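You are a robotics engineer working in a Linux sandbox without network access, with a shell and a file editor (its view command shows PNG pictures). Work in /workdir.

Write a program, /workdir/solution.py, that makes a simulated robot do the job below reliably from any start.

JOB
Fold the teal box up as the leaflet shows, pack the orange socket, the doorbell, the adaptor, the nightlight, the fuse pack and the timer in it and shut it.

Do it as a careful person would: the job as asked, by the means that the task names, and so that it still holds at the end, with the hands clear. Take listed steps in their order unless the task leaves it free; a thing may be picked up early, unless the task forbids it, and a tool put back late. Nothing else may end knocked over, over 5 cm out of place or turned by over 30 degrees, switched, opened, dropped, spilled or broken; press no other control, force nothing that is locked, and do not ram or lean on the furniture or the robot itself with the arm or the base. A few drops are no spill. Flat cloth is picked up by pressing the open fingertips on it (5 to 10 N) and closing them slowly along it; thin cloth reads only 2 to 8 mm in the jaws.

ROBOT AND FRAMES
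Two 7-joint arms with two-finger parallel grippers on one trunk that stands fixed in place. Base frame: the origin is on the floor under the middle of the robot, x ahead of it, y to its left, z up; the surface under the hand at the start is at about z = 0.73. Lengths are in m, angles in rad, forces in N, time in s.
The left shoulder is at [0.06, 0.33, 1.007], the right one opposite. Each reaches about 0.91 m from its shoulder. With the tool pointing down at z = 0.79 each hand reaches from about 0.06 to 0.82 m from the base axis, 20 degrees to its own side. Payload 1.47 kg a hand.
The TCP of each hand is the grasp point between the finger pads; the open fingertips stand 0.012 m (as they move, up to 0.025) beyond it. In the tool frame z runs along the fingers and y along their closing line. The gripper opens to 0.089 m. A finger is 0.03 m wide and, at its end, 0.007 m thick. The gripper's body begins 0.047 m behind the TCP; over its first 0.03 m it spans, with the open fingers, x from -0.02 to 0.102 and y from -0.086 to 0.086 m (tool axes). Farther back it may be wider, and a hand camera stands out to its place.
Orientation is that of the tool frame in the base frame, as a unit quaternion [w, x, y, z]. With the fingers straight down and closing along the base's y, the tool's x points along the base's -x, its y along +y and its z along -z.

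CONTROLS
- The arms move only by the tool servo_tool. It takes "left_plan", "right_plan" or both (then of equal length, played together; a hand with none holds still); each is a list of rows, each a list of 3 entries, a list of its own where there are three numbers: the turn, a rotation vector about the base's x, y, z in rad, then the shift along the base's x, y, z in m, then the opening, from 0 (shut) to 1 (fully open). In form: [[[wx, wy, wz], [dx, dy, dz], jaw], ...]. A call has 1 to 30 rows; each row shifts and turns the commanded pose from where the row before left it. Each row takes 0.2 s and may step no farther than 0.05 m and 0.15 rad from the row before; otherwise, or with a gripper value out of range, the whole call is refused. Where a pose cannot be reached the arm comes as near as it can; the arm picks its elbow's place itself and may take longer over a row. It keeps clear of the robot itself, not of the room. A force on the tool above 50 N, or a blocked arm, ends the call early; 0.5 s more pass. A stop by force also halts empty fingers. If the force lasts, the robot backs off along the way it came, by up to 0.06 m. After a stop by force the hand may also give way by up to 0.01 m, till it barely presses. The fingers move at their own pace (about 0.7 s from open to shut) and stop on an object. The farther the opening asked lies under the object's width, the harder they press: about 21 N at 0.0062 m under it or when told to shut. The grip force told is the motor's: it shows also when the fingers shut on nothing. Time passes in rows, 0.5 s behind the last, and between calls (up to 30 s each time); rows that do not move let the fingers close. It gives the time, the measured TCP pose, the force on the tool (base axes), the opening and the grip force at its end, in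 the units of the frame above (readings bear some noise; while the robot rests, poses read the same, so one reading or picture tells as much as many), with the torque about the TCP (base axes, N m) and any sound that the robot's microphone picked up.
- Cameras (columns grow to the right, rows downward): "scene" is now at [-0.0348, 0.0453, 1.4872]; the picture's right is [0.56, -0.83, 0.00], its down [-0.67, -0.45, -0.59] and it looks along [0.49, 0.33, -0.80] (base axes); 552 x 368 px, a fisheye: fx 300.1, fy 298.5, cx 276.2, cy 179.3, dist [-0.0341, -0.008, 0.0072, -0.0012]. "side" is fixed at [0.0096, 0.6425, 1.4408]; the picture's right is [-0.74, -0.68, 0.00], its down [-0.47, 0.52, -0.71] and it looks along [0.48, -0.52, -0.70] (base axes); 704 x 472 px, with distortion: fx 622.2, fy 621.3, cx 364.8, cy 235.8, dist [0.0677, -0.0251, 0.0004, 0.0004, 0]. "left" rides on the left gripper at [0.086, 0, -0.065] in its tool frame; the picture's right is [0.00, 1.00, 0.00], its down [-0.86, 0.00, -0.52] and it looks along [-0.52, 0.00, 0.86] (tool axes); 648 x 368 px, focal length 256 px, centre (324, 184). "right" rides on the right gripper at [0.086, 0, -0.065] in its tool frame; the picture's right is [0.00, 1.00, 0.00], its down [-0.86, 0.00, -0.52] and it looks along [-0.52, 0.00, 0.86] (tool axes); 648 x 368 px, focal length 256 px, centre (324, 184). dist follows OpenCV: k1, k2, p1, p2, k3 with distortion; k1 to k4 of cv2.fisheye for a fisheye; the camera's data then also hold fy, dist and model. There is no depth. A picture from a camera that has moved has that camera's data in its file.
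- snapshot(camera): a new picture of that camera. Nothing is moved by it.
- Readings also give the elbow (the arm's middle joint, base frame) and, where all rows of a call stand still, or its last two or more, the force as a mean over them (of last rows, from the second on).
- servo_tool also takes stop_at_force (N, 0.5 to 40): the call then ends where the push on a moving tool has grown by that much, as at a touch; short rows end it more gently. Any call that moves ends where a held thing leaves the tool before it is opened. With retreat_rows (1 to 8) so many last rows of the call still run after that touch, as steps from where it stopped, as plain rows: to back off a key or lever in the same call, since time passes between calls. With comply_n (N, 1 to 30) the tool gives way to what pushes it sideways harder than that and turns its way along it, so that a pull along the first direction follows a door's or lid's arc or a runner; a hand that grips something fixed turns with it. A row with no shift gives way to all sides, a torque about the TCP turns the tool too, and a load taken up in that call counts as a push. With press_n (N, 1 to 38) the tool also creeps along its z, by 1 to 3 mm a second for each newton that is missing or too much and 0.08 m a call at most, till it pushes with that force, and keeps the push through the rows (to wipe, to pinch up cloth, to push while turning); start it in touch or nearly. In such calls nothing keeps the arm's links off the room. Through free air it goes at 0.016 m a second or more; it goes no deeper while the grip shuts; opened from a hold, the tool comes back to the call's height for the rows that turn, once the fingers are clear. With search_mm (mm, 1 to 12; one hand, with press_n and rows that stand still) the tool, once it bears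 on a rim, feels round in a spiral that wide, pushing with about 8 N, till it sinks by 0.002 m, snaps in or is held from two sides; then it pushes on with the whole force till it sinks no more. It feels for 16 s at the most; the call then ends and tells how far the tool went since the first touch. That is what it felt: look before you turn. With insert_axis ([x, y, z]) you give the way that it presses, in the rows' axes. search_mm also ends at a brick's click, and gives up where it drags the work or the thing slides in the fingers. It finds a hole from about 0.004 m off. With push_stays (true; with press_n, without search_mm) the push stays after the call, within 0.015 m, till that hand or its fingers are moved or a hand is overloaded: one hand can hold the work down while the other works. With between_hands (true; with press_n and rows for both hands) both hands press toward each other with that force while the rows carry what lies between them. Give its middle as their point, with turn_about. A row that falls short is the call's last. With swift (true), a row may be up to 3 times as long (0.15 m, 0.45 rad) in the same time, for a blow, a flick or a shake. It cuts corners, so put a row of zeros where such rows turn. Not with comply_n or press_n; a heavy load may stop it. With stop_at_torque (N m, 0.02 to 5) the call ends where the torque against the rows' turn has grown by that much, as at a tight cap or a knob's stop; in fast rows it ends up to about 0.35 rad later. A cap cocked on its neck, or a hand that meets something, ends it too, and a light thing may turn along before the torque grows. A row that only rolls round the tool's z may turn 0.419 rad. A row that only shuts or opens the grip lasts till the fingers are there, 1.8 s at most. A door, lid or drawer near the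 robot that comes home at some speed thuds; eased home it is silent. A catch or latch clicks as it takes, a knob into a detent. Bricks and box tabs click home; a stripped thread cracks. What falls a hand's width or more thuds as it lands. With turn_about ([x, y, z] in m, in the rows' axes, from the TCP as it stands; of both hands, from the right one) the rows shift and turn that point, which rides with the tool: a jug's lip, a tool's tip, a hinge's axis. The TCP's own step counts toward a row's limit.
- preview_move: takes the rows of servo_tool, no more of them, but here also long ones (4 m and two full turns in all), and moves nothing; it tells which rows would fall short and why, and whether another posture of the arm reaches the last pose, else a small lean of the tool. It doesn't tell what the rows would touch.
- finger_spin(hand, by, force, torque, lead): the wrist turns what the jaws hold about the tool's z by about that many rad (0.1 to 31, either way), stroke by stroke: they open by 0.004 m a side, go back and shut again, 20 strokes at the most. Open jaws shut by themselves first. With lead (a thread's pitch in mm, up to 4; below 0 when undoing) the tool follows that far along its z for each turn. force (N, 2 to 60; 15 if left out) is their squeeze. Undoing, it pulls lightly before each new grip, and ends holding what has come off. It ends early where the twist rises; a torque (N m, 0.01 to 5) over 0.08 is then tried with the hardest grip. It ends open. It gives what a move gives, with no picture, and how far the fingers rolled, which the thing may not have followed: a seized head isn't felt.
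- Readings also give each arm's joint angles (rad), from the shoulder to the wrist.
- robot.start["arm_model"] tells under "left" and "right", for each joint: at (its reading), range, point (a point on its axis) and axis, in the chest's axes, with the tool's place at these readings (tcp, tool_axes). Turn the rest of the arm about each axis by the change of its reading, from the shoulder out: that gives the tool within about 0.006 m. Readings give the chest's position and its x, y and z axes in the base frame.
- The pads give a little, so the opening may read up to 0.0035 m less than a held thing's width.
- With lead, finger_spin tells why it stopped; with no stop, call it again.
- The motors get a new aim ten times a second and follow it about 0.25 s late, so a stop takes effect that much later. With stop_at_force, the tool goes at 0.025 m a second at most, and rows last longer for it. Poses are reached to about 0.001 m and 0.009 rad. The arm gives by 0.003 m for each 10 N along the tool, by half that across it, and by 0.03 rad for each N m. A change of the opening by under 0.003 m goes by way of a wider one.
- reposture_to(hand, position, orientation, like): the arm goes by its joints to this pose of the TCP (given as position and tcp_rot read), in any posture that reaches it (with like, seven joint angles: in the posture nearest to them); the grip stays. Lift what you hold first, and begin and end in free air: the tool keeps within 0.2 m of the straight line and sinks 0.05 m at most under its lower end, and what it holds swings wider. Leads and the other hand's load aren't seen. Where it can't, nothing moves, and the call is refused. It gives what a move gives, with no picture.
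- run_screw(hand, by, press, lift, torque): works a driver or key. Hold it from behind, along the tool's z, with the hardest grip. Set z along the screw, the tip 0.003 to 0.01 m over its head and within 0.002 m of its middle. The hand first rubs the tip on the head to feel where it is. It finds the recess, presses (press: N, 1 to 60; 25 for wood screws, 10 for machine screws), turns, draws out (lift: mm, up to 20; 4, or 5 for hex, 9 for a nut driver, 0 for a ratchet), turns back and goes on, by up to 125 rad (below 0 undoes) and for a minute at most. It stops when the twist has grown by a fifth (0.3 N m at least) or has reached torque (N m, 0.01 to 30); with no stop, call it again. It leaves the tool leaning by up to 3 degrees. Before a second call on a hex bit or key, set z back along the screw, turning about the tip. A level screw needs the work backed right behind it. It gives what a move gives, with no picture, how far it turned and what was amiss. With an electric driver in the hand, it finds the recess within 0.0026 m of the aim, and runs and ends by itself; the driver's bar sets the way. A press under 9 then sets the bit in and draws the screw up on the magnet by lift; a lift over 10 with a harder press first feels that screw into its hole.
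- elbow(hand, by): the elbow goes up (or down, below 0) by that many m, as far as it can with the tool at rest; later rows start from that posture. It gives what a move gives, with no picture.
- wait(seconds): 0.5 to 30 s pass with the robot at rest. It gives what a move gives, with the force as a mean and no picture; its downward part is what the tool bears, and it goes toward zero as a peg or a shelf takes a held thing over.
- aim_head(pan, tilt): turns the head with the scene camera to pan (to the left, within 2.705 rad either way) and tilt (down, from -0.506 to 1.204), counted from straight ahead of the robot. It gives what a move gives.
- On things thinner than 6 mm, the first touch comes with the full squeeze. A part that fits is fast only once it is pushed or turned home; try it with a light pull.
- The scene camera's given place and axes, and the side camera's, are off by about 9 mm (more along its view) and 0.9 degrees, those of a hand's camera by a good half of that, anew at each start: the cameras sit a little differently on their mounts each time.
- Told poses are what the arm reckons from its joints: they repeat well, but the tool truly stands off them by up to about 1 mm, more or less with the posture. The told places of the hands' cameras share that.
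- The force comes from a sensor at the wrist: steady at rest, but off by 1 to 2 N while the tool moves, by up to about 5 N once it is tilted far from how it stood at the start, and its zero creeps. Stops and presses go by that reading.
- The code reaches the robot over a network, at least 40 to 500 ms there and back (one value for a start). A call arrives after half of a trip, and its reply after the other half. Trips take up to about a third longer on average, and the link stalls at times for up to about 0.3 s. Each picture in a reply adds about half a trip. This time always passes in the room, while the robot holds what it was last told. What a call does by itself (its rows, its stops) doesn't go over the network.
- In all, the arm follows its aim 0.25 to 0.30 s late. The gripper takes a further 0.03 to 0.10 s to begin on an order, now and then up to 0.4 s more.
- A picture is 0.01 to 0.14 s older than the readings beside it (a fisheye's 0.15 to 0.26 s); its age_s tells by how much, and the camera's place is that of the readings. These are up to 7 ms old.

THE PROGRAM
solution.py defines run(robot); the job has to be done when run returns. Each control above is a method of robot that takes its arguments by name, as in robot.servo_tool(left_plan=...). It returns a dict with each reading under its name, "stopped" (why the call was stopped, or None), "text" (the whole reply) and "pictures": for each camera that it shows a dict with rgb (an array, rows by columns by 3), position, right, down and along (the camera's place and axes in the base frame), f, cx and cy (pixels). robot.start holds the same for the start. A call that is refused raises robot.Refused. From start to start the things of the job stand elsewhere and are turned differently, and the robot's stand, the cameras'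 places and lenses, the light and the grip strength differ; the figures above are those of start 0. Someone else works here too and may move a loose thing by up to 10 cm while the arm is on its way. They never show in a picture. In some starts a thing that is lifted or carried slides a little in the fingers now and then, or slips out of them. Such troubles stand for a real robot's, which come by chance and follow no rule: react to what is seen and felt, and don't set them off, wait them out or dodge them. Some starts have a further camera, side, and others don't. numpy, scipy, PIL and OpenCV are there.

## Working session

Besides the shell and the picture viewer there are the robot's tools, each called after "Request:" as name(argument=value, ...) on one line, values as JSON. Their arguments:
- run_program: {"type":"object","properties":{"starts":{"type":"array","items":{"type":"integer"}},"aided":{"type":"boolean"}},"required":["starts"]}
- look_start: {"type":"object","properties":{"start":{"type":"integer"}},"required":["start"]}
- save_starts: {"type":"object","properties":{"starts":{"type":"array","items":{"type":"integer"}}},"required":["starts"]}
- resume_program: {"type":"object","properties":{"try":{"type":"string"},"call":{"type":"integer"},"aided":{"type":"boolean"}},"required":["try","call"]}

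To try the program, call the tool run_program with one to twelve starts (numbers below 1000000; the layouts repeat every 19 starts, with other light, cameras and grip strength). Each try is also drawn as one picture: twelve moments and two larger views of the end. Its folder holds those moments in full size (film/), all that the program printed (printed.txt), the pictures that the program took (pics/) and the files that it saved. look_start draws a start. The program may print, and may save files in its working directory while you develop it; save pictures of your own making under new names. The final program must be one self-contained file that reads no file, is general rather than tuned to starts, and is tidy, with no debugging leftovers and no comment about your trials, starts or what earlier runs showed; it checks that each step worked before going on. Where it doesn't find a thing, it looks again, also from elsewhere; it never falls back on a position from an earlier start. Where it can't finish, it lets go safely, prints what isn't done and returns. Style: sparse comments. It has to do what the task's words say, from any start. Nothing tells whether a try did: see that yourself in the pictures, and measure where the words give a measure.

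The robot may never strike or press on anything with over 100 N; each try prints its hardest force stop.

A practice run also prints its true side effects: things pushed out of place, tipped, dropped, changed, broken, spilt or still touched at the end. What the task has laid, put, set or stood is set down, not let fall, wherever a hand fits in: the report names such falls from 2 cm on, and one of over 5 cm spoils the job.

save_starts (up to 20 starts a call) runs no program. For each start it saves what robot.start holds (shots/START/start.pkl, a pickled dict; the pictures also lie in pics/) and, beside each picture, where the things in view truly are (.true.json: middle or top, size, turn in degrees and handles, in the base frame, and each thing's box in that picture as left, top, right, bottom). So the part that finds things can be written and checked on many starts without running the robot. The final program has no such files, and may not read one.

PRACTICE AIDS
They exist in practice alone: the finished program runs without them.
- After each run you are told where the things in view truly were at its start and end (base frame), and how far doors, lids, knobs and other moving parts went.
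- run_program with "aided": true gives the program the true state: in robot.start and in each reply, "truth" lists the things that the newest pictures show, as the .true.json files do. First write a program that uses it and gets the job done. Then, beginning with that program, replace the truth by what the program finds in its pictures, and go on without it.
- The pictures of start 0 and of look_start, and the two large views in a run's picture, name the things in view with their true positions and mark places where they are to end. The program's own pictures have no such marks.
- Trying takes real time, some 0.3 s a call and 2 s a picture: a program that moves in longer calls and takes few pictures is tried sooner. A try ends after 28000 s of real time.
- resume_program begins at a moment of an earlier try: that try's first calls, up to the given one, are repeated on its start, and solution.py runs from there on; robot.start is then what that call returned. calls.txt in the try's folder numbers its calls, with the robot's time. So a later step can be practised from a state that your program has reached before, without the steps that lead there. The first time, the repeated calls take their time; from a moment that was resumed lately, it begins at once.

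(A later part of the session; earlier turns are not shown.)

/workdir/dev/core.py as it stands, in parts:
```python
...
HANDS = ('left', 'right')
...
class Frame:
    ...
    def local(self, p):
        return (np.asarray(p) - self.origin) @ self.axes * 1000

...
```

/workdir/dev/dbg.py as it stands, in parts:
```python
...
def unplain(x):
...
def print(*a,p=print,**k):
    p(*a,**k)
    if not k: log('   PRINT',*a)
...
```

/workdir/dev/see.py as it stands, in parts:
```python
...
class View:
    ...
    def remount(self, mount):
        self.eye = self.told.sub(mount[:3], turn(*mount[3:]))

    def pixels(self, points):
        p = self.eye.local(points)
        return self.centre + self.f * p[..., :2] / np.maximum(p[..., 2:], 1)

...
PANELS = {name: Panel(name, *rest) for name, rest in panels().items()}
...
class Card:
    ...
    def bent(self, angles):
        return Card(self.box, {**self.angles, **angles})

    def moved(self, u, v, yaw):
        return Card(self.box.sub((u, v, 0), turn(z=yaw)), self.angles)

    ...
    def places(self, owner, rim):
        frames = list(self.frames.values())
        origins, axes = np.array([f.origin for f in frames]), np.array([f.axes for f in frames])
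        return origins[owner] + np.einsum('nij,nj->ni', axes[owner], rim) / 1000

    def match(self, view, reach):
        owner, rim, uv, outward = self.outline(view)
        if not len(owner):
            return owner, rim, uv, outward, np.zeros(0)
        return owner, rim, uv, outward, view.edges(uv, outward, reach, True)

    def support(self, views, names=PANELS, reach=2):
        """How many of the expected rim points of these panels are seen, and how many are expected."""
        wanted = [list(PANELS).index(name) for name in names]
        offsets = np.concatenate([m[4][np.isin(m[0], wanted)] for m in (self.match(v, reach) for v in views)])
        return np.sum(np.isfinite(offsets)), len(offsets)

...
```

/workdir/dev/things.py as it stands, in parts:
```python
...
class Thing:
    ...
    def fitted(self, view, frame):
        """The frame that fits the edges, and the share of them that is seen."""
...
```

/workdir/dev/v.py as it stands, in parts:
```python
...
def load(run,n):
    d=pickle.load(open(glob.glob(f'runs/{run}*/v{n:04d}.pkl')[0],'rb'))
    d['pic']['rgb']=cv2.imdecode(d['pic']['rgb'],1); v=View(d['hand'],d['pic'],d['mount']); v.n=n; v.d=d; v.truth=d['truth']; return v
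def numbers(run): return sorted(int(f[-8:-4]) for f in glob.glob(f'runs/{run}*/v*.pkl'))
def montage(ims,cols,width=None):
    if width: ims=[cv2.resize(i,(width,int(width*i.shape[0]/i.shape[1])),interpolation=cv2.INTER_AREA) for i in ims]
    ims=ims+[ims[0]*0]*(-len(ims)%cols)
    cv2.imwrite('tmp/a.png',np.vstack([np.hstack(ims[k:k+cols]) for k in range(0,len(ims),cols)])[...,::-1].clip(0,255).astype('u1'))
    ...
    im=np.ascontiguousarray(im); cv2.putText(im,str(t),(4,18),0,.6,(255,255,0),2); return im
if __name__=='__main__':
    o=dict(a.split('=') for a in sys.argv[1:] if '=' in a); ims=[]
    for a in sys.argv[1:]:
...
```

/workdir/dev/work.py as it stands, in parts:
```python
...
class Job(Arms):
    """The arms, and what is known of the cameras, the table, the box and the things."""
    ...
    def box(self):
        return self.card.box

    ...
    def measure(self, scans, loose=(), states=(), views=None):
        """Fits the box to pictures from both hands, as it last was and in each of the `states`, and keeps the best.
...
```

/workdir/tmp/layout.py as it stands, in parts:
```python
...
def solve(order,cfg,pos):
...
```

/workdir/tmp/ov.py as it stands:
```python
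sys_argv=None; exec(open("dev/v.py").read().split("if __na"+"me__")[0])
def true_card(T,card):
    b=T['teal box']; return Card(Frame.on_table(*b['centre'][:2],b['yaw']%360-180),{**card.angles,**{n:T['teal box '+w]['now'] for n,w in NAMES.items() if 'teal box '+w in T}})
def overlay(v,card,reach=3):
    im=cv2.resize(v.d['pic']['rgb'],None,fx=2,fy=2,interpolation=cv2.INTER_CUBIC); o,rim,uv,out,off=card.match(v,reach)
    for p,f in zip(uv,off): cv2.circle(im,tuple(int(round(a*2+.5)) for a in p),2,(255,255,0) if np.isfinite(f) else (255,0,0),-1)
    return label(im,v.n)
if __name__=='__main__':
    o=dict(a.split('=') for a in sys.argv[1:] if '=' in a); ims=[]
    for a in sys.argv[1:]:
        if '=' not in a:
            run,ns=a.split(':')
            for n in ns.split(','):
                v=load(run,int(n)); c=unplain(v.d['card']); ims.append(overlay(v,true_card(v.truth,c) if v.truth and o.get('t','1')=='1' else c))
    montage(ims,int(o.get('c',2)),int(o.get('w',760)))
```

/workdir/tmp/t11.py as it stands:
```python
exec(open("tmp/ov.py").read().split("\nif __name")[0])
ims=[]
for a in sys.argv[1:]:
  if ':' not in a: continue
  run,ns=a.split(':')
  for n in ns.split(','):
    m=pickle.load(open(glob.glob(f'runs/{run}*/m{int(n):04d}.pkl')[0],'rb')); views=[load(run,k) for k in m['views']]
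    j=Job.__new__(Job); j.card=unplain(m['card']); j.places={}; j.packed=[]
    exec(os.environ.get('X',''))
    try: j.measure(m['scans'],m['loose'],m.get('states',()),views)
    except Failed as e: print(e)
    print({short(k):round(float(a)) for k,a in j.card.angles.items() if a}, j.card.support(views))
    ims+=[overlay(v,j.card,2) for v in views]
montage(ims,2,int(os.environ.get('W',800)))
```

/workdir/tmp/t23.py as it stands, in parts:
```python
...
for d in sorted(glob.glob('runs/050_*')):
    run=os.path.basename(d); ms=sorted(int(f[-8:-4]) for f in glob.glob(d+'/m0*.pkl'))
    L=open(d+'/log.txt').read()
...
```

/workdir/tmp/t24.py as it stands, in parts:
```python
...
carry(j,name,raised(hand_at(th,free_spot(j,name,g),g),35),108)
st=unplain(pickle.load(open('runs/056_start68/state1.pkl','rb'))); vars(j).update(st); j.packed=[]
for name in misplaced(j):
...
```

View /workdir/runs/058_start76/film.png

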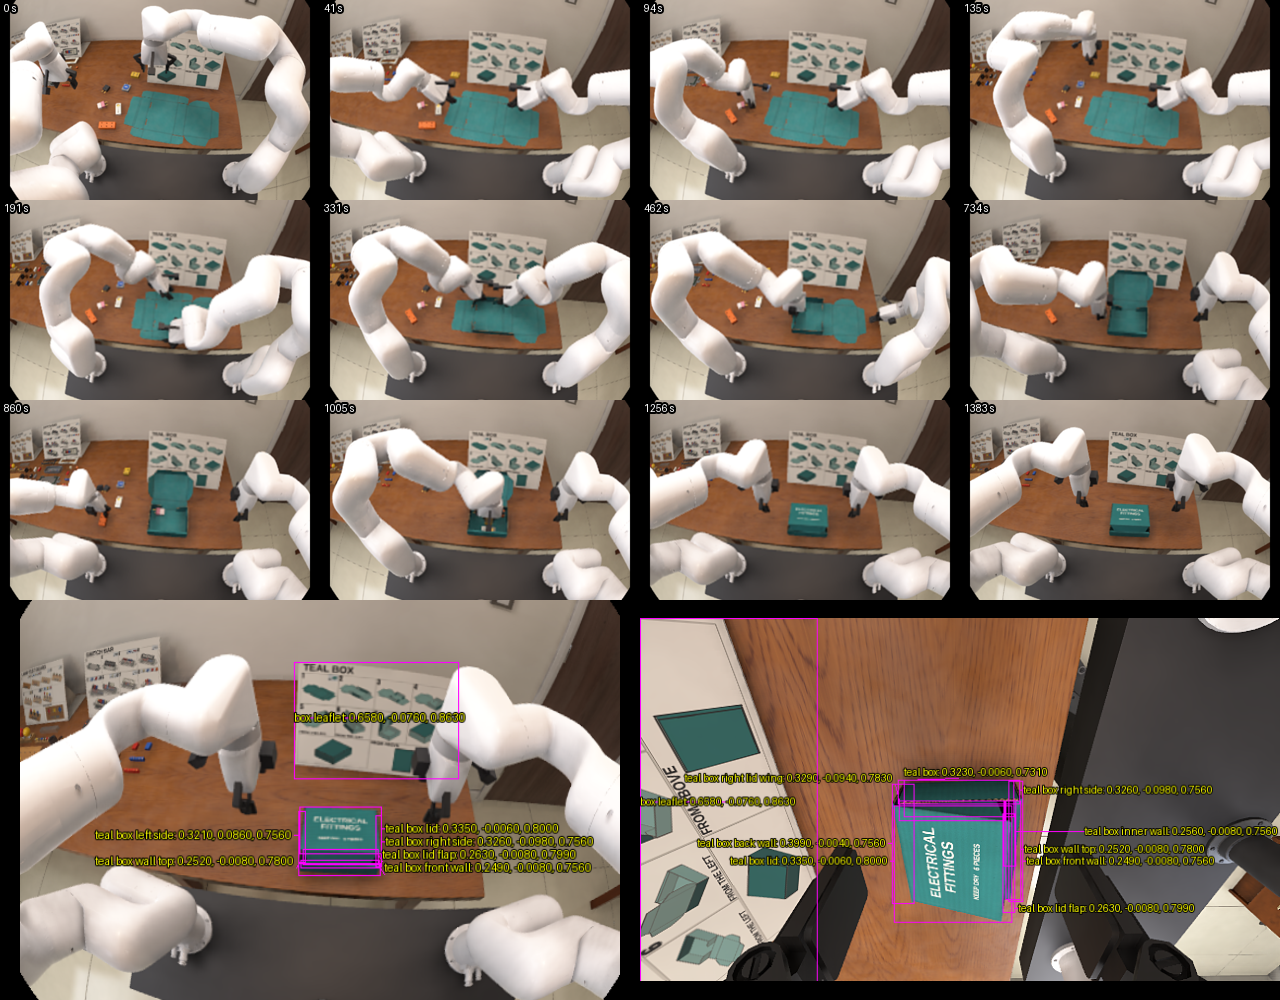

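```bash
cd /workdir && for d in runs/058* runs/056*; do echo -n "$d "; sed 's/ J\[[^]]*\]//g' $d/log.txt | awk '/^== 16/,0' | grep -E 'tuck_flap' | sed -n '3p;4p;6p;7p' | sed -E 's/.*tuck_flap:[0-9]+ //; s/\|\|.*//' | awk '{printf "%s ", $0} END {print ""}' | sed -E 's/\|[lr] \[[^]]*\]/|/g; s/ +/ /g; s/e\[[^]]*\]//g; s/g0.0//g' | cut -c1-210; sed 's/ J\[[^]]*\]//g' $d/log.txt | awk '/^== 15/,/^== 16/' | grep fit; done; tail -8 runs/058_start76/printed.txt | cut -c1-300; python3 dev/v.py 058_start76:547,548,573,574
```

```text
runs/058_start76 |  F[-1. 3.6 0.8]  |  F[-0.5 1.2 0.4]  |  F[-2.3 -3.4 8.3] g80.5 |  F[ 5.5 -0.7 17.4]  |  F[2.1 0.2 4.8]  
   fit 548 [320.3   1.3] 90.4 sup((398), 431) 2s  err [0.3 0.7] 0.4 l=66/67 lf=88/61 lbe=100/90 rbe=99/90
runs/058_start78 
runs/058_start80 |  F[-0.9 4. 1.1]  |  F[-0.7 2.6 0.7]  |  F[ 1.7 -0.4 -0.9] g80.0 |  F[0.1 0.7 1.1]  |  F[0.1 0.9 2.5]  
   fit 492 [418.3   0.4] 90.0 sup((452), 527) 2s  err [-0.6  0.7] -0.0 l=68/67 lbe=97/91 rbe=98/92
runs/058_start81 
runs/058_start83 |  F[-0.3 4.8 -0.1]  |  F[-0.2 4.9 0.5]  |  F[-0.9 -2.8 0.6] g79.9 |  F[-0.6 0.7 0.6]  |  F[-0.3 0.9 1.2]  
   fit 460 [376.4  -2.3] 89.8 sup((431), 533) 2s  err [-0.3 -1.4] -0.2 l=64/65 lbe=97/90 rbe=100/90
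runs/058_start84 |  F[0.5 3. 1.4]  |  F[0.1 1.4 0.7]  |  F[-0.3 -2. -0.4] g79.6 |  F[0.2 0.4 0.4]  |  F[0.1 0.6 1.8]  
   fit 502 [377.   -0.6] 89.9 sup((457), 518) 2s  err [ 0.4 -1. ] -0.1 l=66/66 lbe=98/90 rbe=99/90
runs/058_start85 |  F[0.2 2.6 0.6]  |  F[0.2 2. 1. ]  |  F[-0.7 -2.5 2.6] g80.0 |  F[ 0.9 -0.6 1.9]  |  F[0.3 0.8 2.4]  
   fit 439 [372.4  -0.1] 90.4 sup((445), 505) 2s  err [-0.1 -0.4] -0.6 l=66/66 lbe=99/90 rbe=98/90
runs/058_start86 |  F[-0.9 2.9 0.8]  |  F[-0.3 2.6 0.4]  |  F[-0.1 -1.8 3.1] g80.3 |  F[0.3 0.4 2.7]  |  F[-0.2 0.7 2.5]  
   fit 474 [377.8   0.6] 89.9 sup((443), 538) 2s  err [-0.4 -0.8] -0.1 l=65/66 lbe=98/90 rbe=99/90
runs/058_start88 
runs/058_start89 |  F[-0.9 3.7 -0.2]  |  F[-0.8 0.7 -0.6]  |  F[-0.5 -0.6 0.3] g79.5 |  F[-0.8 0.2 0. ]  |  F[-0.8 0.6 -0.4]  
   fit 522 [337.7  -3.9] 90.5 sup((445), 520) 2s  err [-1.9 -0.7] -0.5 l=66/66 lbe=96/90 rbe=98/90
runs/058_start91 |  F[0. 3. 1.]  |  F[0.8 1.3 1.2]  |  F[-0.5 -2.1 -0.6] g79.6 |  F[ 0.5 -0.5 0.5]  |  F[0.5 0.5 2.1]  
   fit 499 [339.   -0.5] 90.2 sup((445), 523) 2s  err [-0.5  0. ] 0.2 l=67/66 lbe=98/90 rbe=102/96
runs/058_start93 |  F[1.1 4.1 0.6]  |  F[0.7 3.7 1. ]  |  F[-0.5 -1.6 -1.3] g80.0 |  F[ 0. 0.5 -0.1]  |  F[0.6 1.3 0.5]  
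   fit 507 [374.8   0. ] 90.1 sup((457), 502) 2s  err [0.  0.2] 0.1 l=67/66 lbe=96/90 rbe=98/91
runs/056_start58 |  F[0.3 3.1 0.4]  |  F[-0. 1.9 -0.3]  |  F[ 0. -2.7 1.4] g79.9 |  F[0.8 0.3 1.9]  |  F[0.8 0.1 1.8]  
   fit 405 [378.8  -2.7] 89.8 sup((451), 525) 3s  err [ 0.3 -0.8] -0.2 l=67/66 lbe=98/90 rbe=97/90
runs/056_start60 |  F[1.1 3.9 0.6]  |  F[0.5 2.7 0.9]  |  F[-1.6 -0.6 -1.2] g79.2 |  F[0.2 0.1 0. ]  |  F[0.6 0.6 1.3]  
   fit 459 [375.5   0.1] 89.9 sup((441), 517) 3s  err [0.1 0.5] -0.1 l=68/67 lbe=98/90 rbe=97/90
runs/056_start68 
runs/056_start73 |  F[-0. 3.3 0.6]  |  F[-0.4 0.6 0.1]  |  F[-0.6 -3.6 5.5] g80.3 |  F[-0.3 0.4 2. ]  |  F[-1.2 0.8 2. ]  
   fit 465 [355.   -0.2] 89.5 sup((440), 511) 3s  err [-0.2 -0. ] 0.5 l=65/65 lbe=96/90 rbe=98/90
Trouble while trying to tuck the flap in: a move was stopped: stopped in row 5 (left hand): the force on the tool passed its limit at 54 N (the readings are from after the stop); the commanded pose is now the measured one
Trouble while trying to tuck the flap in: a move was stopped: stopped in row 5 (left hand): the force on the tool passed its limit at 58 N (the readings are from after the stop); the commanded pose is now the measured one
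Trouble while trying to tuck the flap in: a move was stopped: stopped in row 5 (left hand): the force on the tool passed its limit at 58 N (the readings are from after the stop); the commanded pose is now the measured one
Trouble while trying to tuck the flap in: a move was stopped: stopped in row 5 (left hand): the force on the tool passed its limit at 61 N (the readings are from after the stop); the commanded pose is now the measured one
```

View /workdir/tmp/a.png

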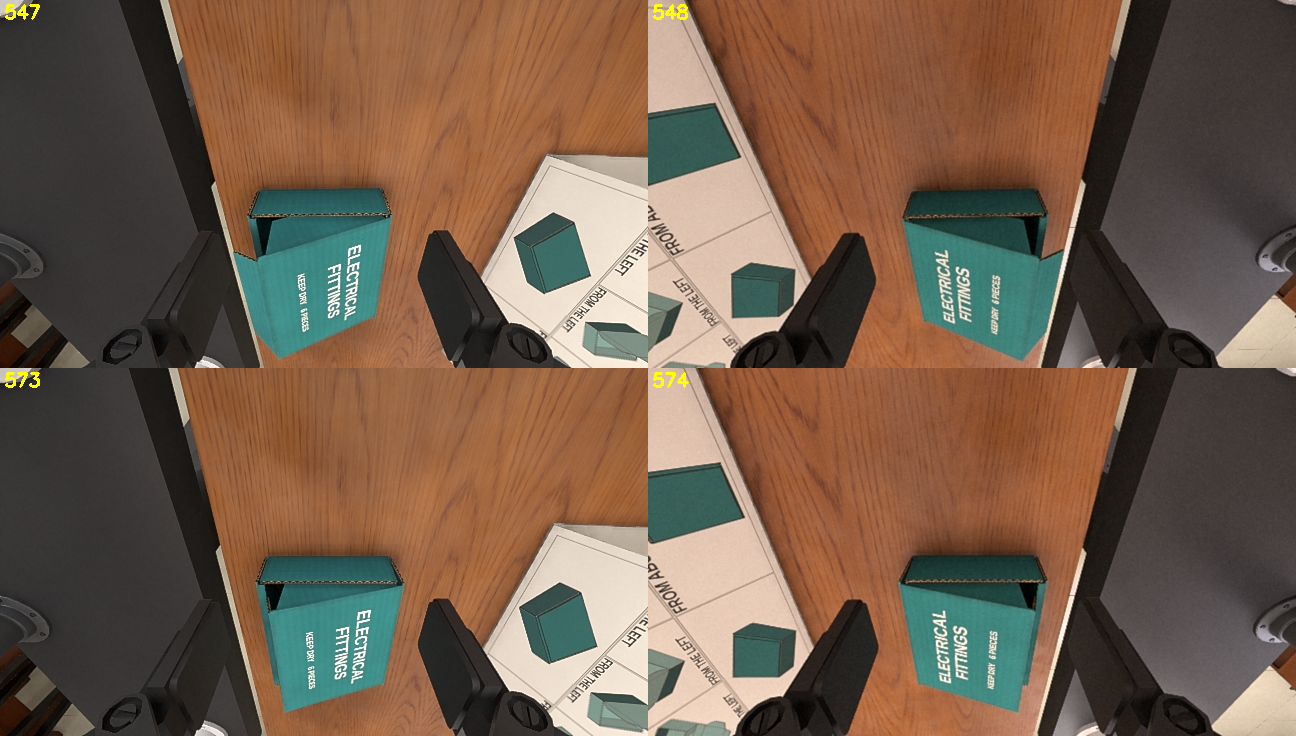

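```bash
cd /workdir && for r in 81 83 89; do echo "## $r"; sed 's/ J\[[^]]*\]//g' runs/058_start$r/log.txt | grep -B4 -A3 -m1 LOST | cut -c1-220; done; grep -c LOST runs/058*/log.txt; grep -m1 -B8 -A8 'passed its limit' runs/058_start83/log.txt | sed 's/ J\[[^]]*\]//g' | cut -c1-200
```

```text
## 81
[354 753] push_home:1205 |l [-35.9  14.8  36.4] e[ 0.1 -0.2  0.1] F[ 0.3 -0.2 -0.3] g0.0
[355 755] push_home:1206 |l [-35.2 -19.5  35.9] e[ 0.8 -0.5 -0.4] F[ 0.3  0.6 -0.2] g0.0
[356 757] push_home:1207 |l [-35.2 -14.4  62. ] e[ 0.8 -0.4 -0.3] F[0.4 0.3 0. ] g0.0
[357 758] pack:1227 |l [-35.5 -14.4 149.8] e[ 0.5 -0.4 -0.2] F[ 0.1  0.6 -0.4] g88.8
   LOST
   PRINT Trouble while trying to pack the things: the box was lost from sight
[360 761] let_go:926 |r [-271.8   17.5  211.5] e[ 0.2 -0.2  0. ] F[-0.4  0.1  0.8] g88.8
[361 763] let_go:927 |r [-271.4   17.6  256.6] e[ 0.6 -0.2  0.1] F[-0.4  0.2  0.5] g88.8
## 83
[404 836] grasp:1008 |l [180.5  20.8  55.4] e[-0.2  0.7 -0.2] F[-0.3  0.8  0.1] g55.7
[405 838] grasp:1009 |l [180.7  20.2  30.7] e[0.  0.1 0.1] F[-0.2  0.3  0.4] g55.7
[406 840] grasp:1011 |l [180.8  20.6  32.3] e[ 0.1  0.5 -0.1] F[-0.3  0.2  0. ] g43.9
[407 843] carry:1053 |l [ 58.7   9.8 100.7] e[-0.3 -0.2  0.3] F[-0.5  0.3 -0.4] g43.9
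   LOST
   PRINT Trouble while trying to pack the things: the box was lost from sight
[410 846] let_go:926 |r [-268.7   20.6  211.9] e[-0.1  0.   0. ] F[-0.5 -0.1 -0.8] g88.8
[411 848] let_go:927 |r [-268.4   21.   256.4] e[ 0.3  0.4 -0.5] F[-0.6 -0.1 -0.9] g88.8
## 89
[462 997] grasp:1008 |l [ 276.7 -375.1   56.5] e[-0.3 -0.1  0.9] F[-0.6  0.8  0.1] g56.3
[463 999] grasp:1009 |l [ 276.7 -375.1   30.7] e[-0.3 -0.1  0.1] F[-0.7  0.9  0. ] g56.3
[464 1002] grasp:1011 |l [ 276.6 -375.4   33.1] e[-0.4 -0.4  0.7] F[-0.5  1.3  2.6] g44.1
[467 1010] carry:1053 |l [ 58.8  10.6 100.7] e[-0.2  0.6  0.3] F[-0.3  0.6 -0.4] g44.1
   LOST
   PRINT Trouble while trying to pack the things: the box was lost from sight
[470 1014] let_go:926 |r [-268.6   20.3  211.7] e[-0.1  0.1  0. ] F[-0.3  0.2  0.7] g88.7
[471 1016] let_go:927 |r [-268.6   20.4  256.8] e[-0.2  0.3  0.1] F[-0.4  0.1  0.5] g88.7
runs/058_start76/log.txt:0
runs/058_start78/log.txt:0
runs/058_start80/log.txt:0
runs/058_start81/log.txt:4
runs/058_start83/log.txt:1
runs/058_start84/log.txt:0
runs/058_start85/log.txt:0
runs/058_start86/log.txt:0
runs/058_start88/log.txt:0
runs/058_start89/log.txt:1
runs/058_start91/log.txt:0
runs/058_start93/log.txt:0
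```

```bash
cd /workdir && X="print(j.card.support(views),[j.card.support([v]) for v in views])" W=640 python3 tmp/t11.py 058_start81:359 058_start83:409 058_start89:469; for r in 81 83 85; do grep -E '^   fit' runs/058_start$r/log.txt | tail -20 | sed -E 's/.*fit ([0-9]+).*sup\(\(([0-9]+)\), ([0-9]+)\).*err(\s*\[[^]]*\] \S+).*/\1:\2\/\3\4/' | tr '\n' ';'; echo; done
```

```text
(np.int64(217), 381) [(np.int64(43), 126), (np.int64(174), 255)]
the box was lost from sight
{'fw': 88, 'wt': 82, 'iw': 97, 'bw': 42, 'l': 3, 'lf': 61, 'ls': 90, 'llw': 58, 'lfe': 89, 'lbe': 102, 'rs': 88, 'rlw': 58, 'rfe': 89, 'rbe': 99} (np.int64(217), 381)
(np.int64(216), 343) [(np.int64(51), 92), (np.int64(165), 251)]
the box was lost from sight
{'fw': 88, 'wt': 82, 'iw': 97, 'bw': 41, 'l': 7, 'lf': 60, 'ls': 90, 'llw': 55, 'lfe': 89, 'lbe': 97, 'rs': 90, 'rlw': 55, 'rfe': 89, 'rbe': 100} (np.int64(216), 343)
(np.int64(179), 328) [(np.int64(31), 87), (np.int64(148), 241)]
the box was lost from sight
{'fw': 90, 'wt': 82, 'iw': 97, 'bw': 40, 'l': 8, 'lf': 62, 'ls': 90, 'llw': 56, 'lfe': 89, 'lbe': 96, 'rs': 90, 'rlw': 57, 'rfe': 89, 'rbe': 98} (np.int64(179), 328)
140:278/356 [-0.4  0.9] 0.3;160:263/287 [-0.1  0.4] 0.4;169:182/205 [0.3 0.5] 0.2;178:203/238 [-0.2  0.8] 0.6;188:222/261 [0.4 1.1] -0.0;198:254/286 [0.5 0.4] -0.1;208:265/309 [-0.3  1. ] -0.1;236:336/383 [ 1.4 -2.1] -0.4;255:399/518 [-1.3 -0.9] 0.1;286:391/522 [ 2.2 -2.6] -0.5;301:492/624 [-0.3 -0.6] -0.2;313:435/608 [ 1.6 -2.6] -0.9;326:247/351 [ 2.8 -1.5] -0.6;336:288/390 [ 2.5 -1.5] -0.0;349:208/315 [ 2.9 -4. ] -1.8;368:381/629 [ 1.1 -2.5] -0.6;401:391/620 [ 0.8 -2.4] -0.5;443:371/618 [ 1.3 -2.3] -0.8;468:384/623 [ 0.8 -2.5] -0.6;
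181:496/549 [-0.4 -1.5] 0.7;212:507/559 [-0.5 -1. ] 0.1;227:555/583 [-1.1 -0.9] 0.5;238:546/606 [-0.2 -1.5] 0.0;267:362/436 [-0.7 -1.2] 0.2;277:395/479 [-0.7 -1. ] 0.2;291:324/410 [-1.6 -1.3] -0.1;301:340/469 [-1.9 -1.8] 0.1;313:208/297 [ 0.1 -2. ] 0.2;320:270/353 [-0.7 -1.8] 0.3;335:223/364 [-0.2 -2. ] 0.4;342:290/423 [-0.7 -1.7] 0.3;376:294/396 [-1.4 -1.6] -0.0;384:353/505 [-1.3 -1.7] 0.1;426:459/607 [-0.4 -1.9] 0.2;438:210/344 [-0.1 -2. ] 0.1;445:252/364 [-0.9 -1.8] 0.2;450:447/605 [-0.7 -1.9] 0.2;460:431/533 [-0.3 -1.4] -0.2;482:410/482 [-0.5 -1.4] -0.2;
161:396/403 [ 0.5 -0.2] -0.3;182:479/527 [0.7 0.1] -0.3;213:512/560 [-0.1 -0.6] -0.5;227:549/590 [-0.   0.3] -0.5;238:559/591 [-0.  -0.2] -0.3;251:374/425 [-0.1 -0.8] -0.4;261:396/464 [-0.  -0.5] -0.4;273:239/303 [ 0.3 -0.9] -0.4;283:277/360 [-0.2 -0.7] -0.3;311:221/306 [-0.2 -0.3] -0.4;318:270/338 [-0.3 -0.6] -0.3;331:226/367 [0.3 0. ] -0.4;338:290/415 [-0.2 -0.9] -0.2;394:282/365 [-0.9 -0.5] -0.4;401:346/477 [-0.  -0.7] -0.5;416:211/326 [ 0.1 -0. ] -0.6;423:253/336 [ 0.1 -0.1] -0.7;428:468/591 [-0.  -0.2] -0.3;439:445/505 [-0.1 -0.4] -0.6;460:454/485 [0.1 0.3] 0.3;
```

View /workdir/tmp/a.png

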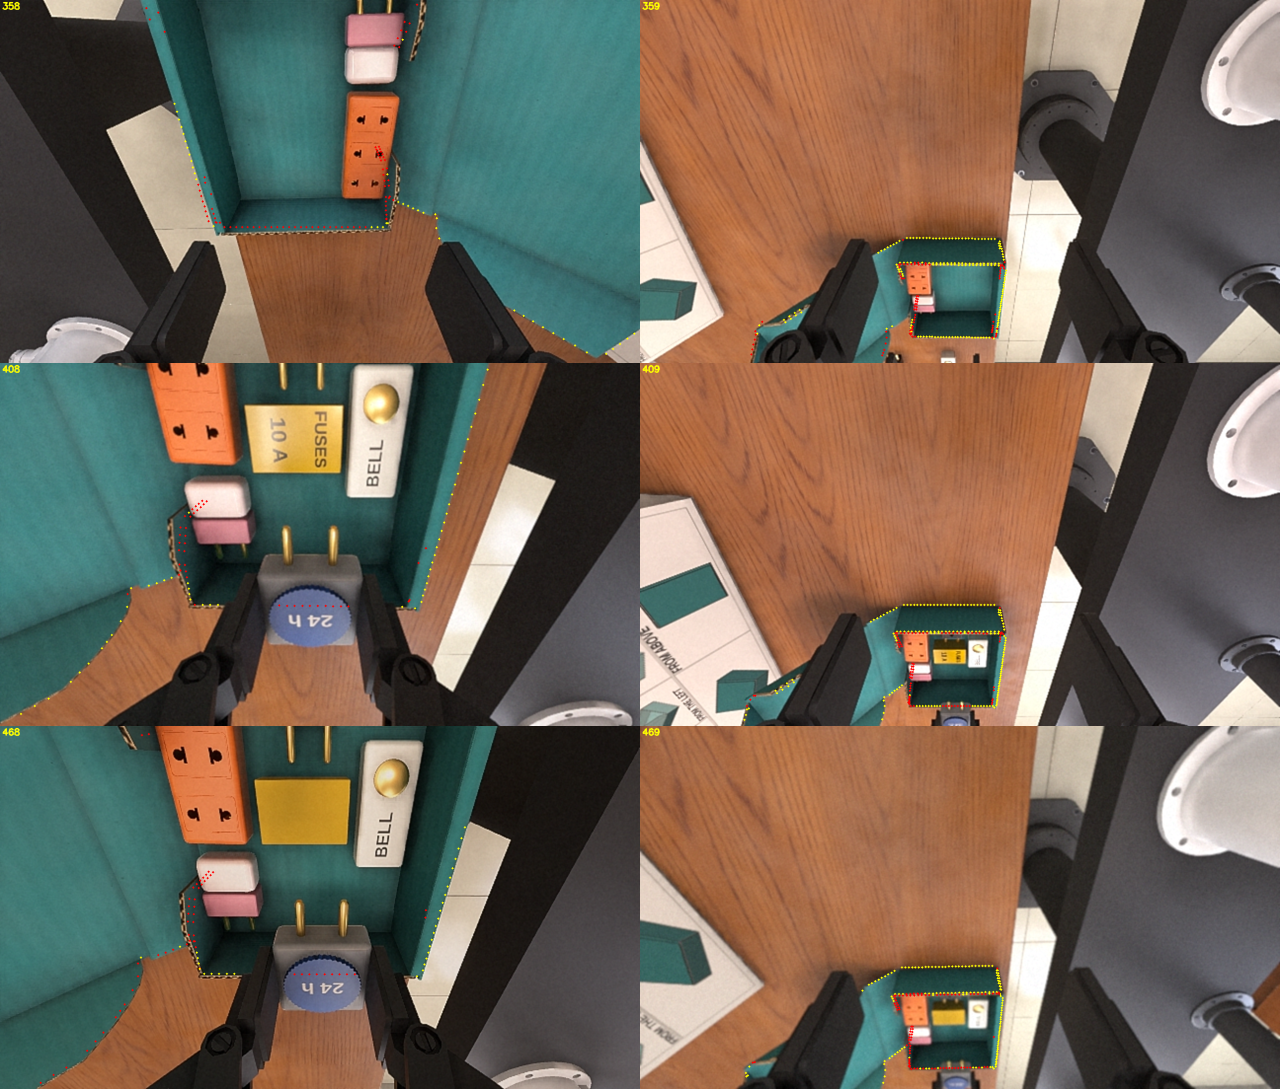

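```bash
cd /workdir && grep -E '^   (fit|table)' runs/058_start81/log.txt | cut -c1-220 | sed -n '1p;9,17p'; W=640 python3 tmp/t11.py 058_start81:236,286,313,349
```

```text
   table 0.3 [229.1 805.7] [828.6 100.  730. ] {'left': array([-0.8,  0.4,  3.2,  0.2, -0.1, -0.1]), 'right': array([-2.6, -2. , -9.2, -0. , -0.5,  0.1])} [ 458.  -226.7  730. ] 32.02218707844196
   fit 236 [454.4  -1. ] 1.6 sup((336), 383) 1s  err [ 1.4 -2.1] -0.4 fw=88/90 lbe=102/98
   fit 255 [452.7  -1. ] 2.1 sup((399), 518) 1s  err [-1.3 -0.9] 0.1 bw=45/45 l=6/6
   fit 286 [455.3  -2.5] 1.5 sup((391), 522) 2s  err [ 2.2 -2.6] -0.5 bw=46/46 llw=58/56 rlw=58/58
   fit 301 [452.7  -1.7] 1.8 sup((492), 624) 1s  err [-0.3 -0.6] -0.2 bw=40/40 lf=61/60
   fit 313 [381.6   2.6] 89.1 sup((435), 608) 0s  err [ 1.6 -2.6] -0.9 lbe=102/97 rlw=58/55
   fit 326 [380.5   3.8] 89.4 sup((247), 351) 0s  err [ 2.8 -1.5] -0.6 lbe=102/97
   fit 336 [380.5   3.5] 90.0 sup((288), 390) 0s  err [ 2.5 -1.5] -0.0 lbe=102/87
   fit 349 [383.    3.9] 88.2 sup((208), 315) 0s  err [ 2.9 -4. ] -1.8 lbe=102/87
   fit 368 [382.5   2.1] 89.4 sup((381), 629) 0s  err [ 1.1 -2.5] -0.6 lbe=102/87 rlw=58/55 rbe=99/87
{'fw': 88, 'wt': 82, 'iw': 97, 'ls': 90, 'lfe': 89, 'lbe': 102, 'rs': 88, 'rfe': 89, 'rbe': 99} (np.int64(336), 383)
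{'fw': 88, 'wt': 82, 'iw': 97, 'bw': 46, 'l': 4, 'ls': 90, 'llw': 58, 'lfe': 89, 'lbe': 102, 'rs': 88, 'rlw': 58, 'rfe': 89, 'rbe': 99} (np.int64(391), 522)
{'fw': 88, 'wt': 82, 'iw': 97, 'bw': 42, 'l': 3, 'lf': 61, 'ls': 90, 'llw': 58, 'lfe': 89, 'lbe': 102, 'rs': 88, 'rlw': 58, 'rfe': 89, 'rbe': 99} (np.int64(435), 608)
{'fw': 88, 'wt': 82, 'iw': 97, 'bw': 42, 'l': 3, 'lf': 61, 'ls': 90, 'llw': 58, 'lfe': 89, 'lbe': 102, 'rs': 88, 'rlw': 58, 'rfe': 89, 'rbe': 99} (np.int64(208), 315)
```

View /workdir/tmp/a.png

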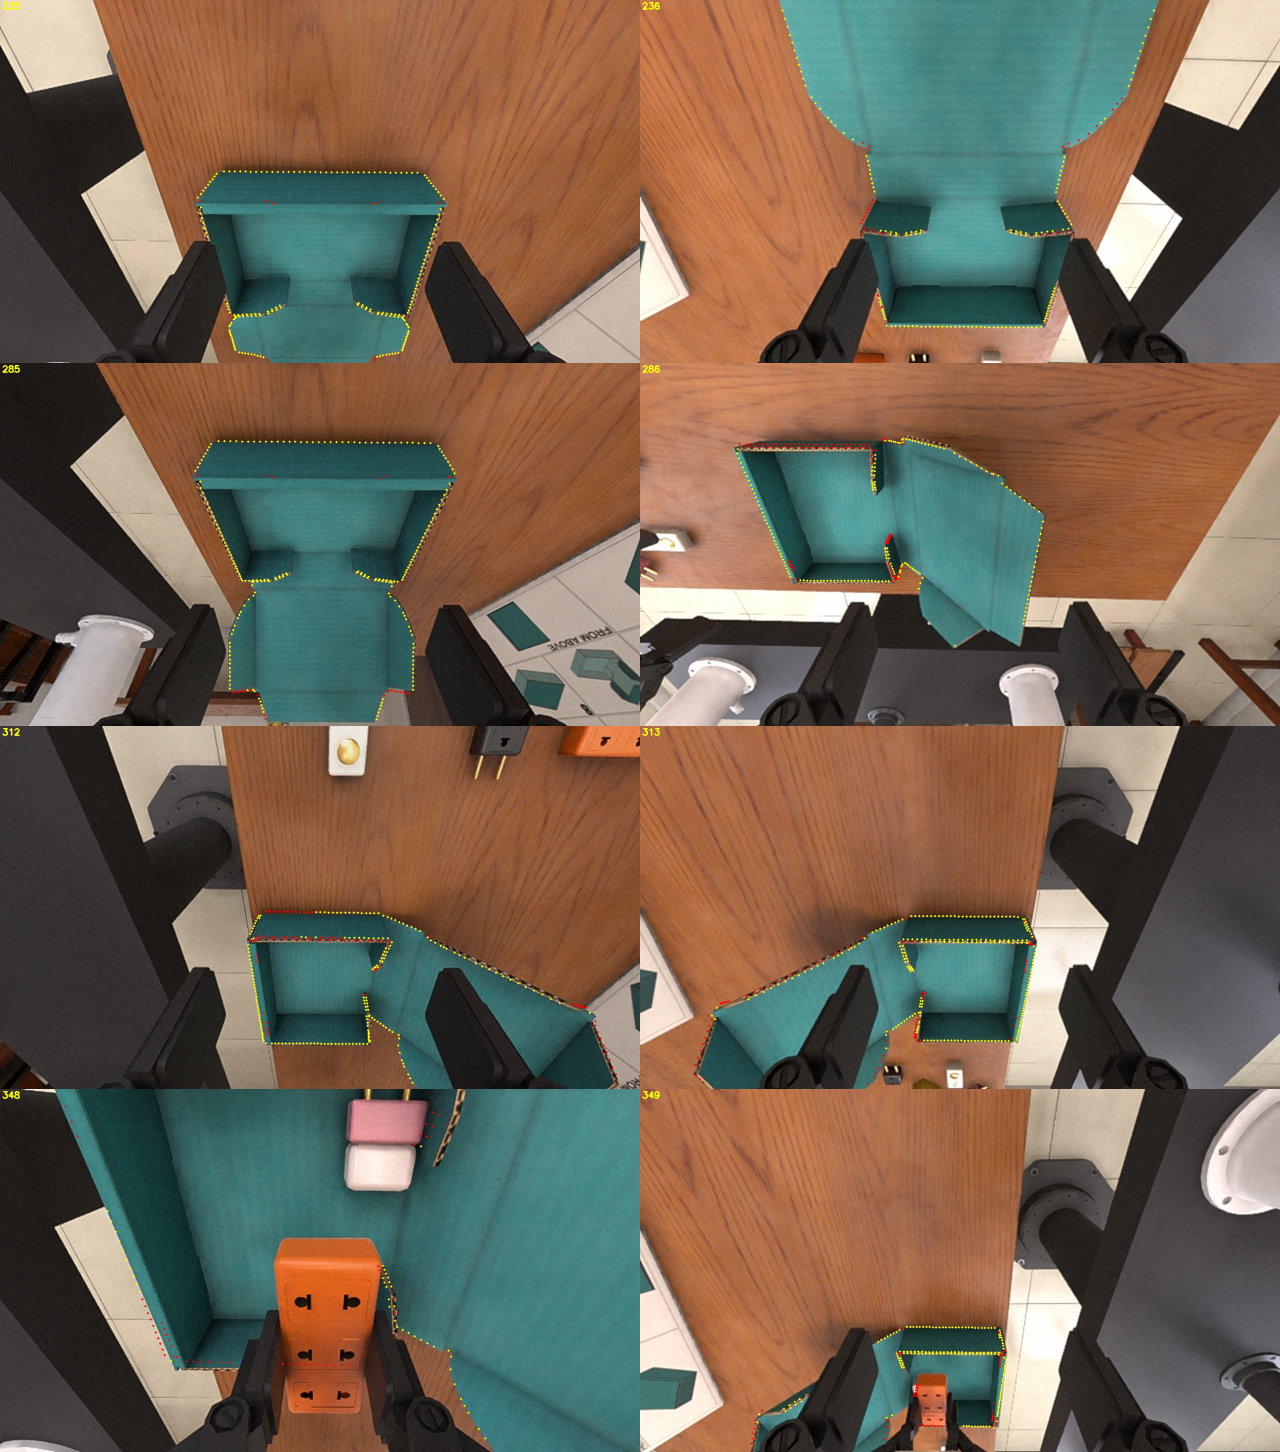

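```bash
cd /workdir && cat > tmp/t30.py <<'E'
exec(open("dev/v.py").read().split("\nif __name")[0])
def observations(run):
    d=glob.glob(f'runs/{run}*')[0]; out=[]
    s1=unplain(pickle.load(open(d+'/state1.pkl','rb')))
    ns=numbers(run); first=[load(run,n) for n in ns[:8]]
    out.append((s1['card'],first,[]))
    for f in sorted(glob.glob(d+'/m0*.pkl'))[:13]:
        m=pickle.load(open(f,'rb')); views=[load(run,k) for k in m['views']]
        j=Job.__new__(Job); j.card=unplain(m['card']); j.places={}; j.packed=[]
        try: j.measure(m['scans'],m['loose'],m.get('states',()),views)
        except Failed: continue
        out.append((j.card,views,[n for n in PANELS if j.card.angles[n] and n not in ('top','inner')]))
    return s1['mounts'],out
def bundle(mounts,obs,rounds=3):
    mounts={h:m.copy() for h,m in mounts.items()}; cards=[o[0] for o in obs]
    for it in range(rounds):
        H=np.diag(1/np.array([6,6,10,.6,.6,.6]*2)**2); m0=np.concatenate([mounts[h] for h in HANDS]); g=-H@m0
        for i,(c,views,free) in enumerate(obs):
            for v in views: v.remount(mounts[v.hand])
            c=cards[i]=cards[i].fitted(views,free,reaches=(3,2))
            ms=[[p[np.isfinite(m[4])] for p in m] for m in (c.match(v,2) for v in views)]
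            def err(x):
                for v in views: v.remount(x[:12].reshape(2,6)[HANDS.index(v.hand)])
                k=c.moved(*x[12:15]).bent(dict(zip(free,x[15:])))
                return np.concatenate([np.sum((v.pixels(k.places(o,r))-uv)*out,1)-off for v,(o,r,uv,out,off) in zip(views,ms)])
            x=np.concatenate([m0,np.zeros(3),[c.angles[n] for n in free]]); e=err(x)
            J=np.stack([(err(x+1e-3*d)-e)/1e-3 for d in np.eye(len(x))],1); w=1/(1+(e/.6)**2)
            A=J.T@(J*w[:,None]); b=-J.T@(w*e); A[12:,12:]+=np.eye(len(x)-12)*.05
            S=A[:12,12:]@np.linalg.inv(A[12:,12:]); H+=A[:12,:12]-S@A[12:,:12]; g+=b[:12]-S@b[12:]
        m=m0+np.linalg.solve(H,g); mounts=dict(zip(HANDS,m.reshape(2,6)))
    for i,(c,views,free) in enumerate(obs):
        for v in views: v.remount(mounts[v.hand])
        cards[i]=cards[i].fitted(views,free,reaches=(3,2))
    return mounts,cards
if __name__=='__main__':
  np.set_printoptions(precision=2)
  for run in sys.argv[1:]:
    mounts,obs=observations(run); before=[c.support(v,reach=1) for c,v,_ in obs]
    new,cards=bundle(mounts,obs,4); after=[c.support(o[1],reach=1) for c,o in zip(cards,obs)]
    pickle.dump(new,open(f'tmp/mounts_{run}.pkl','wb'))
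    print(run,'survey',*mounts.values(),'\n    bundle',*new.values())
    print('   ',' '.join(f'{100*a[0]/a[1]:.0f}>{100*b[0]/b[1]:.0f}' for a,b in zip(before,after)),flush=True)
E
(python3 tmp/t30.py 058_start81 058_start76 058_start85 > tmp/o1.txt 2>&1 &  python3 tmp/t30.py 058_start83 058_start89 058_start80 > tmp/o2.txt 2>&1; wait); cat tmp/o1.txt tmp/o2.txt
```

```text
058_start81 survey [-0.78  0.41  3.23  0.25 -0.13 -0.09] [-2.59 -1.96 -9.19 -0.01 -0.49  0.14] 
    bundle [-2.81 -0.98  3.08  0.13  0.06 -0.01] [-2.39 -2.09 -9.11  0.03 -0.53  0.29]
    25>81 75>77 89>91 86>88 82>84 81>83 82>87 79>84 65>88 62>79 60>76 63>78 50>80 58>75
058_start76 survey [ 0.52  1.78 -4.26 -0.38  0.02  0.13] [ 0.16  3.86 -1.79  0.32 -0.15  0.65] 
    bundle [ 0.32  0.98 -4.43 -0.49  0.04  0.17] [ 0.59  3.93 -1.87  0.35 -0.2   0.69]
    41>89 78>78 97>97 91>89 93>93 87>87 88>87 86>83 86>88 81>86 84>86 86>88 88>90 75>85
058_start85 survey [ 1.9   0.82  8.42 -0.54 -0.39  0.25] [ 6.95  2.93 -4.53  0.37  0.58  0.56] 
    bundle [ 1.84  0.46  8.24 -0.57 -0.38  0.24] [ 7.01  2.81 -4.38  0.37  0.56  0.59]
    29>86 77>77 95>96 93>91 85>85 82>83 85>86 85>85 93>93 88>89 87>89 89>90 88>91 80>86
058_start83 survey [ 3.69  3.45 -1.58  0.28 -0.03 -0.66] [-3.3  -5.56 -0.65  0.25 -0.28 -0.14] 
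    bundle [ 3.38  2.6  -1.61  0.17 -0.   -0.7 ] [-3.39 -4.87 -0.74  0.36 -0.26 -0.21]
    27>86 75>76 85>91 86>84 82>82 79>77 77>77 75>74 78>77 78>82 79>84 85>86 73>78 72>82
058_start89 survey [ 0.28 -1.85 -5.35  0.08 -0.16  0.23] [-0.81 -2.56 -0.9   0.06  0.31  0.79] 
    bundle [ 0.11 -2.94 -5.13 -0.04 -0.14  0.27] [-0.05 -2.27 -1.08  0.11  0.23  0.77]
    42>82 70>71 81>87 83>87 83>83 78>80 77>76 71>70 87>84 72>81 73>78 80>81 82>83 59>69
058_start80 survey [-1.68  0.67  3.35  0.65  0.22 -0.25] [-2.22  3.81 -3.58  0.08  0.35  0.14] 
    bundle [-0.68 -0.52  3.37  0.51  0.09 -0.15] [-0.92  3.37 -3.57  0.02  0.16  0.3 ]
    44>85 64>76 76>94 71>89 71>88 74>84 65>85 74>86 89>86 83>85 80>86 79>87 84>82 77>82
```

```bash
cd /workdir && cat > tmp/t31.py <<'E'
exec(open("tmp/t30.py").read().split("\nif __name")[0])
np.set_printoptions(precision=2)
for run in sys.argv[1:]:
    d=glob.glob(f'runs/{run}*')[0]; s1=unplain(pickle.load(open(d+'/state1.pkl','rb')))
    first=[load(run,n) for n in numbers(run)[:8]]; ref=pickle.load(open(f'tmp/mounts_{run}.pkl','rb'))
    for v in first: v.remount(s1['mounts'][v.hand])
    print(run,'survey-ref',*(s1['mounts'][h]-ref[h] for h in HANDS),[ '%d/%d'%s1['card'].support([v],reach=1) for v in first])
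    new,cards=bundle(s1['mounts'],[(s1['card'],first,[])],6)
    print('     again-ref',*(new[h]-ref[h] for h in HANDS),[ '%d/%d'%cards[0].support([v],reach=1) for v in first], s1['card'].box.local(cards[0].box.origin))
E
python3 tmp/t31.py 058_start81 058_start80 058_start83 058_start89 058_start76; python3 - <<'E'
exec(open("/workdir/tmp/ov.py").read().split("\nif __name")[0])
run='058_start81'; s1=unplain(pickle.load(open(f'runs/{run}/state1.pkl','rb'))); vs=[load(run,n) for n in numbers(run)[:8]]
for v in vs: v.remount(s1['mounts'][v.hand])
montage([overlay(v,s1['card'],1) for v in vs],2,648)
E
```

```text
058_start81 survey-ref [ 2.03  1.4   0.15  0.12 -0.19 -0.08] [-0.2   0.12 -0.09 -0.04  0.03 -0.15] ['83/84', '314/349', '116/157', '252/285', '202/264', '247/284', '166/188', '130/194']
     again-ref [ 2.06  1.37  0.17  0.11 -0.19 -0.08] [-0.16  0.17 -0.1  -0.03  0.03 -0.15] ['83/84', '314/349', '116/157', '252/285', '203/264', '248/284', '167/188', '134/194'] [ 0.01 -0.01  0.  ]
058_start80 survey-ref [-1.    1.19 -0.02  0.14  0.12 -0.09] [-1.3   0.44 -0.02  0.05  0.19 -0.16] ['138/197', '279/321', '123/143', '233/280', '254/298', '233/241', '116/188', '206/223']
     again-ref [-1.15  1.45 -0.08  0.17  0.14 -0.08] [-1.31  0.49 -0.03  0.06  0.19 -0.15] ['136/197', '279/321', '124/143', '233/280', '254/298', '232/241', '116/188', '206/223'] [ 0.01 -0.03  0.  ]
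058_start83 survey-ref [ 0.32  0.85  0.03  0.1  -0.03  0.04] [ 0.09 -0.69  0.1  -0.11 -0.03  0.07] ['189/216', '288/329', '166/214', '239/287', '230/254', '254/281', '158/182', '191/211']
     again-ref [ 0.3   0.84  0.04  0.1  -0.03  0.05] [ 0.05 -0.68  0.08 -0.11 -0.02  0.07] ['189/216', '288/329', '167/214', '239/287', '230/254', '254/281', '157/182', '192/211'] [-0.   -0.01  0.  ]
058_start89 survey-ref [ 0.17  1.09 -0.22  0.13 -0.02 -0.04] [-0.76 -0.29  0.18 -0.05  0.08  0.02] ['101/105', '263/306', '159/227', '272/338', '237/261', '244/284', '164/194', '155/197']
     again-ref [ 0.15  1.15 -0.21  0.13 -0.01 -0.04] [-0.78 -0.31  0.15 -0.06  0.08  0.02] ['101/105', '262/306', '158/227', '272/338', '237/261', '243/284', '170/194', '156/197'] [-0.01 -0.02  0.  ]
058_start76 survey-ref [ 0.2   0.8   0.17  0.11 -0.01 -0.04] [-0.43 -0.07  0.08 -0.04  0.05 -0.04] ['145/173', '176/176', '288/341', '283/340', '244/267', '249/268', '161/183', '188/199']
     again-ref [ 0.21  0.78  0.17  0.1  -0.01 -0.03] [-0.41 -0.12  0.06 -0.04  0.05 -0.04] ['145/173', '176/176', '288/341', '283/340', '244/267', '249/268', '160/183', '188/199'] [-0.   -0.01  0.  ]
```

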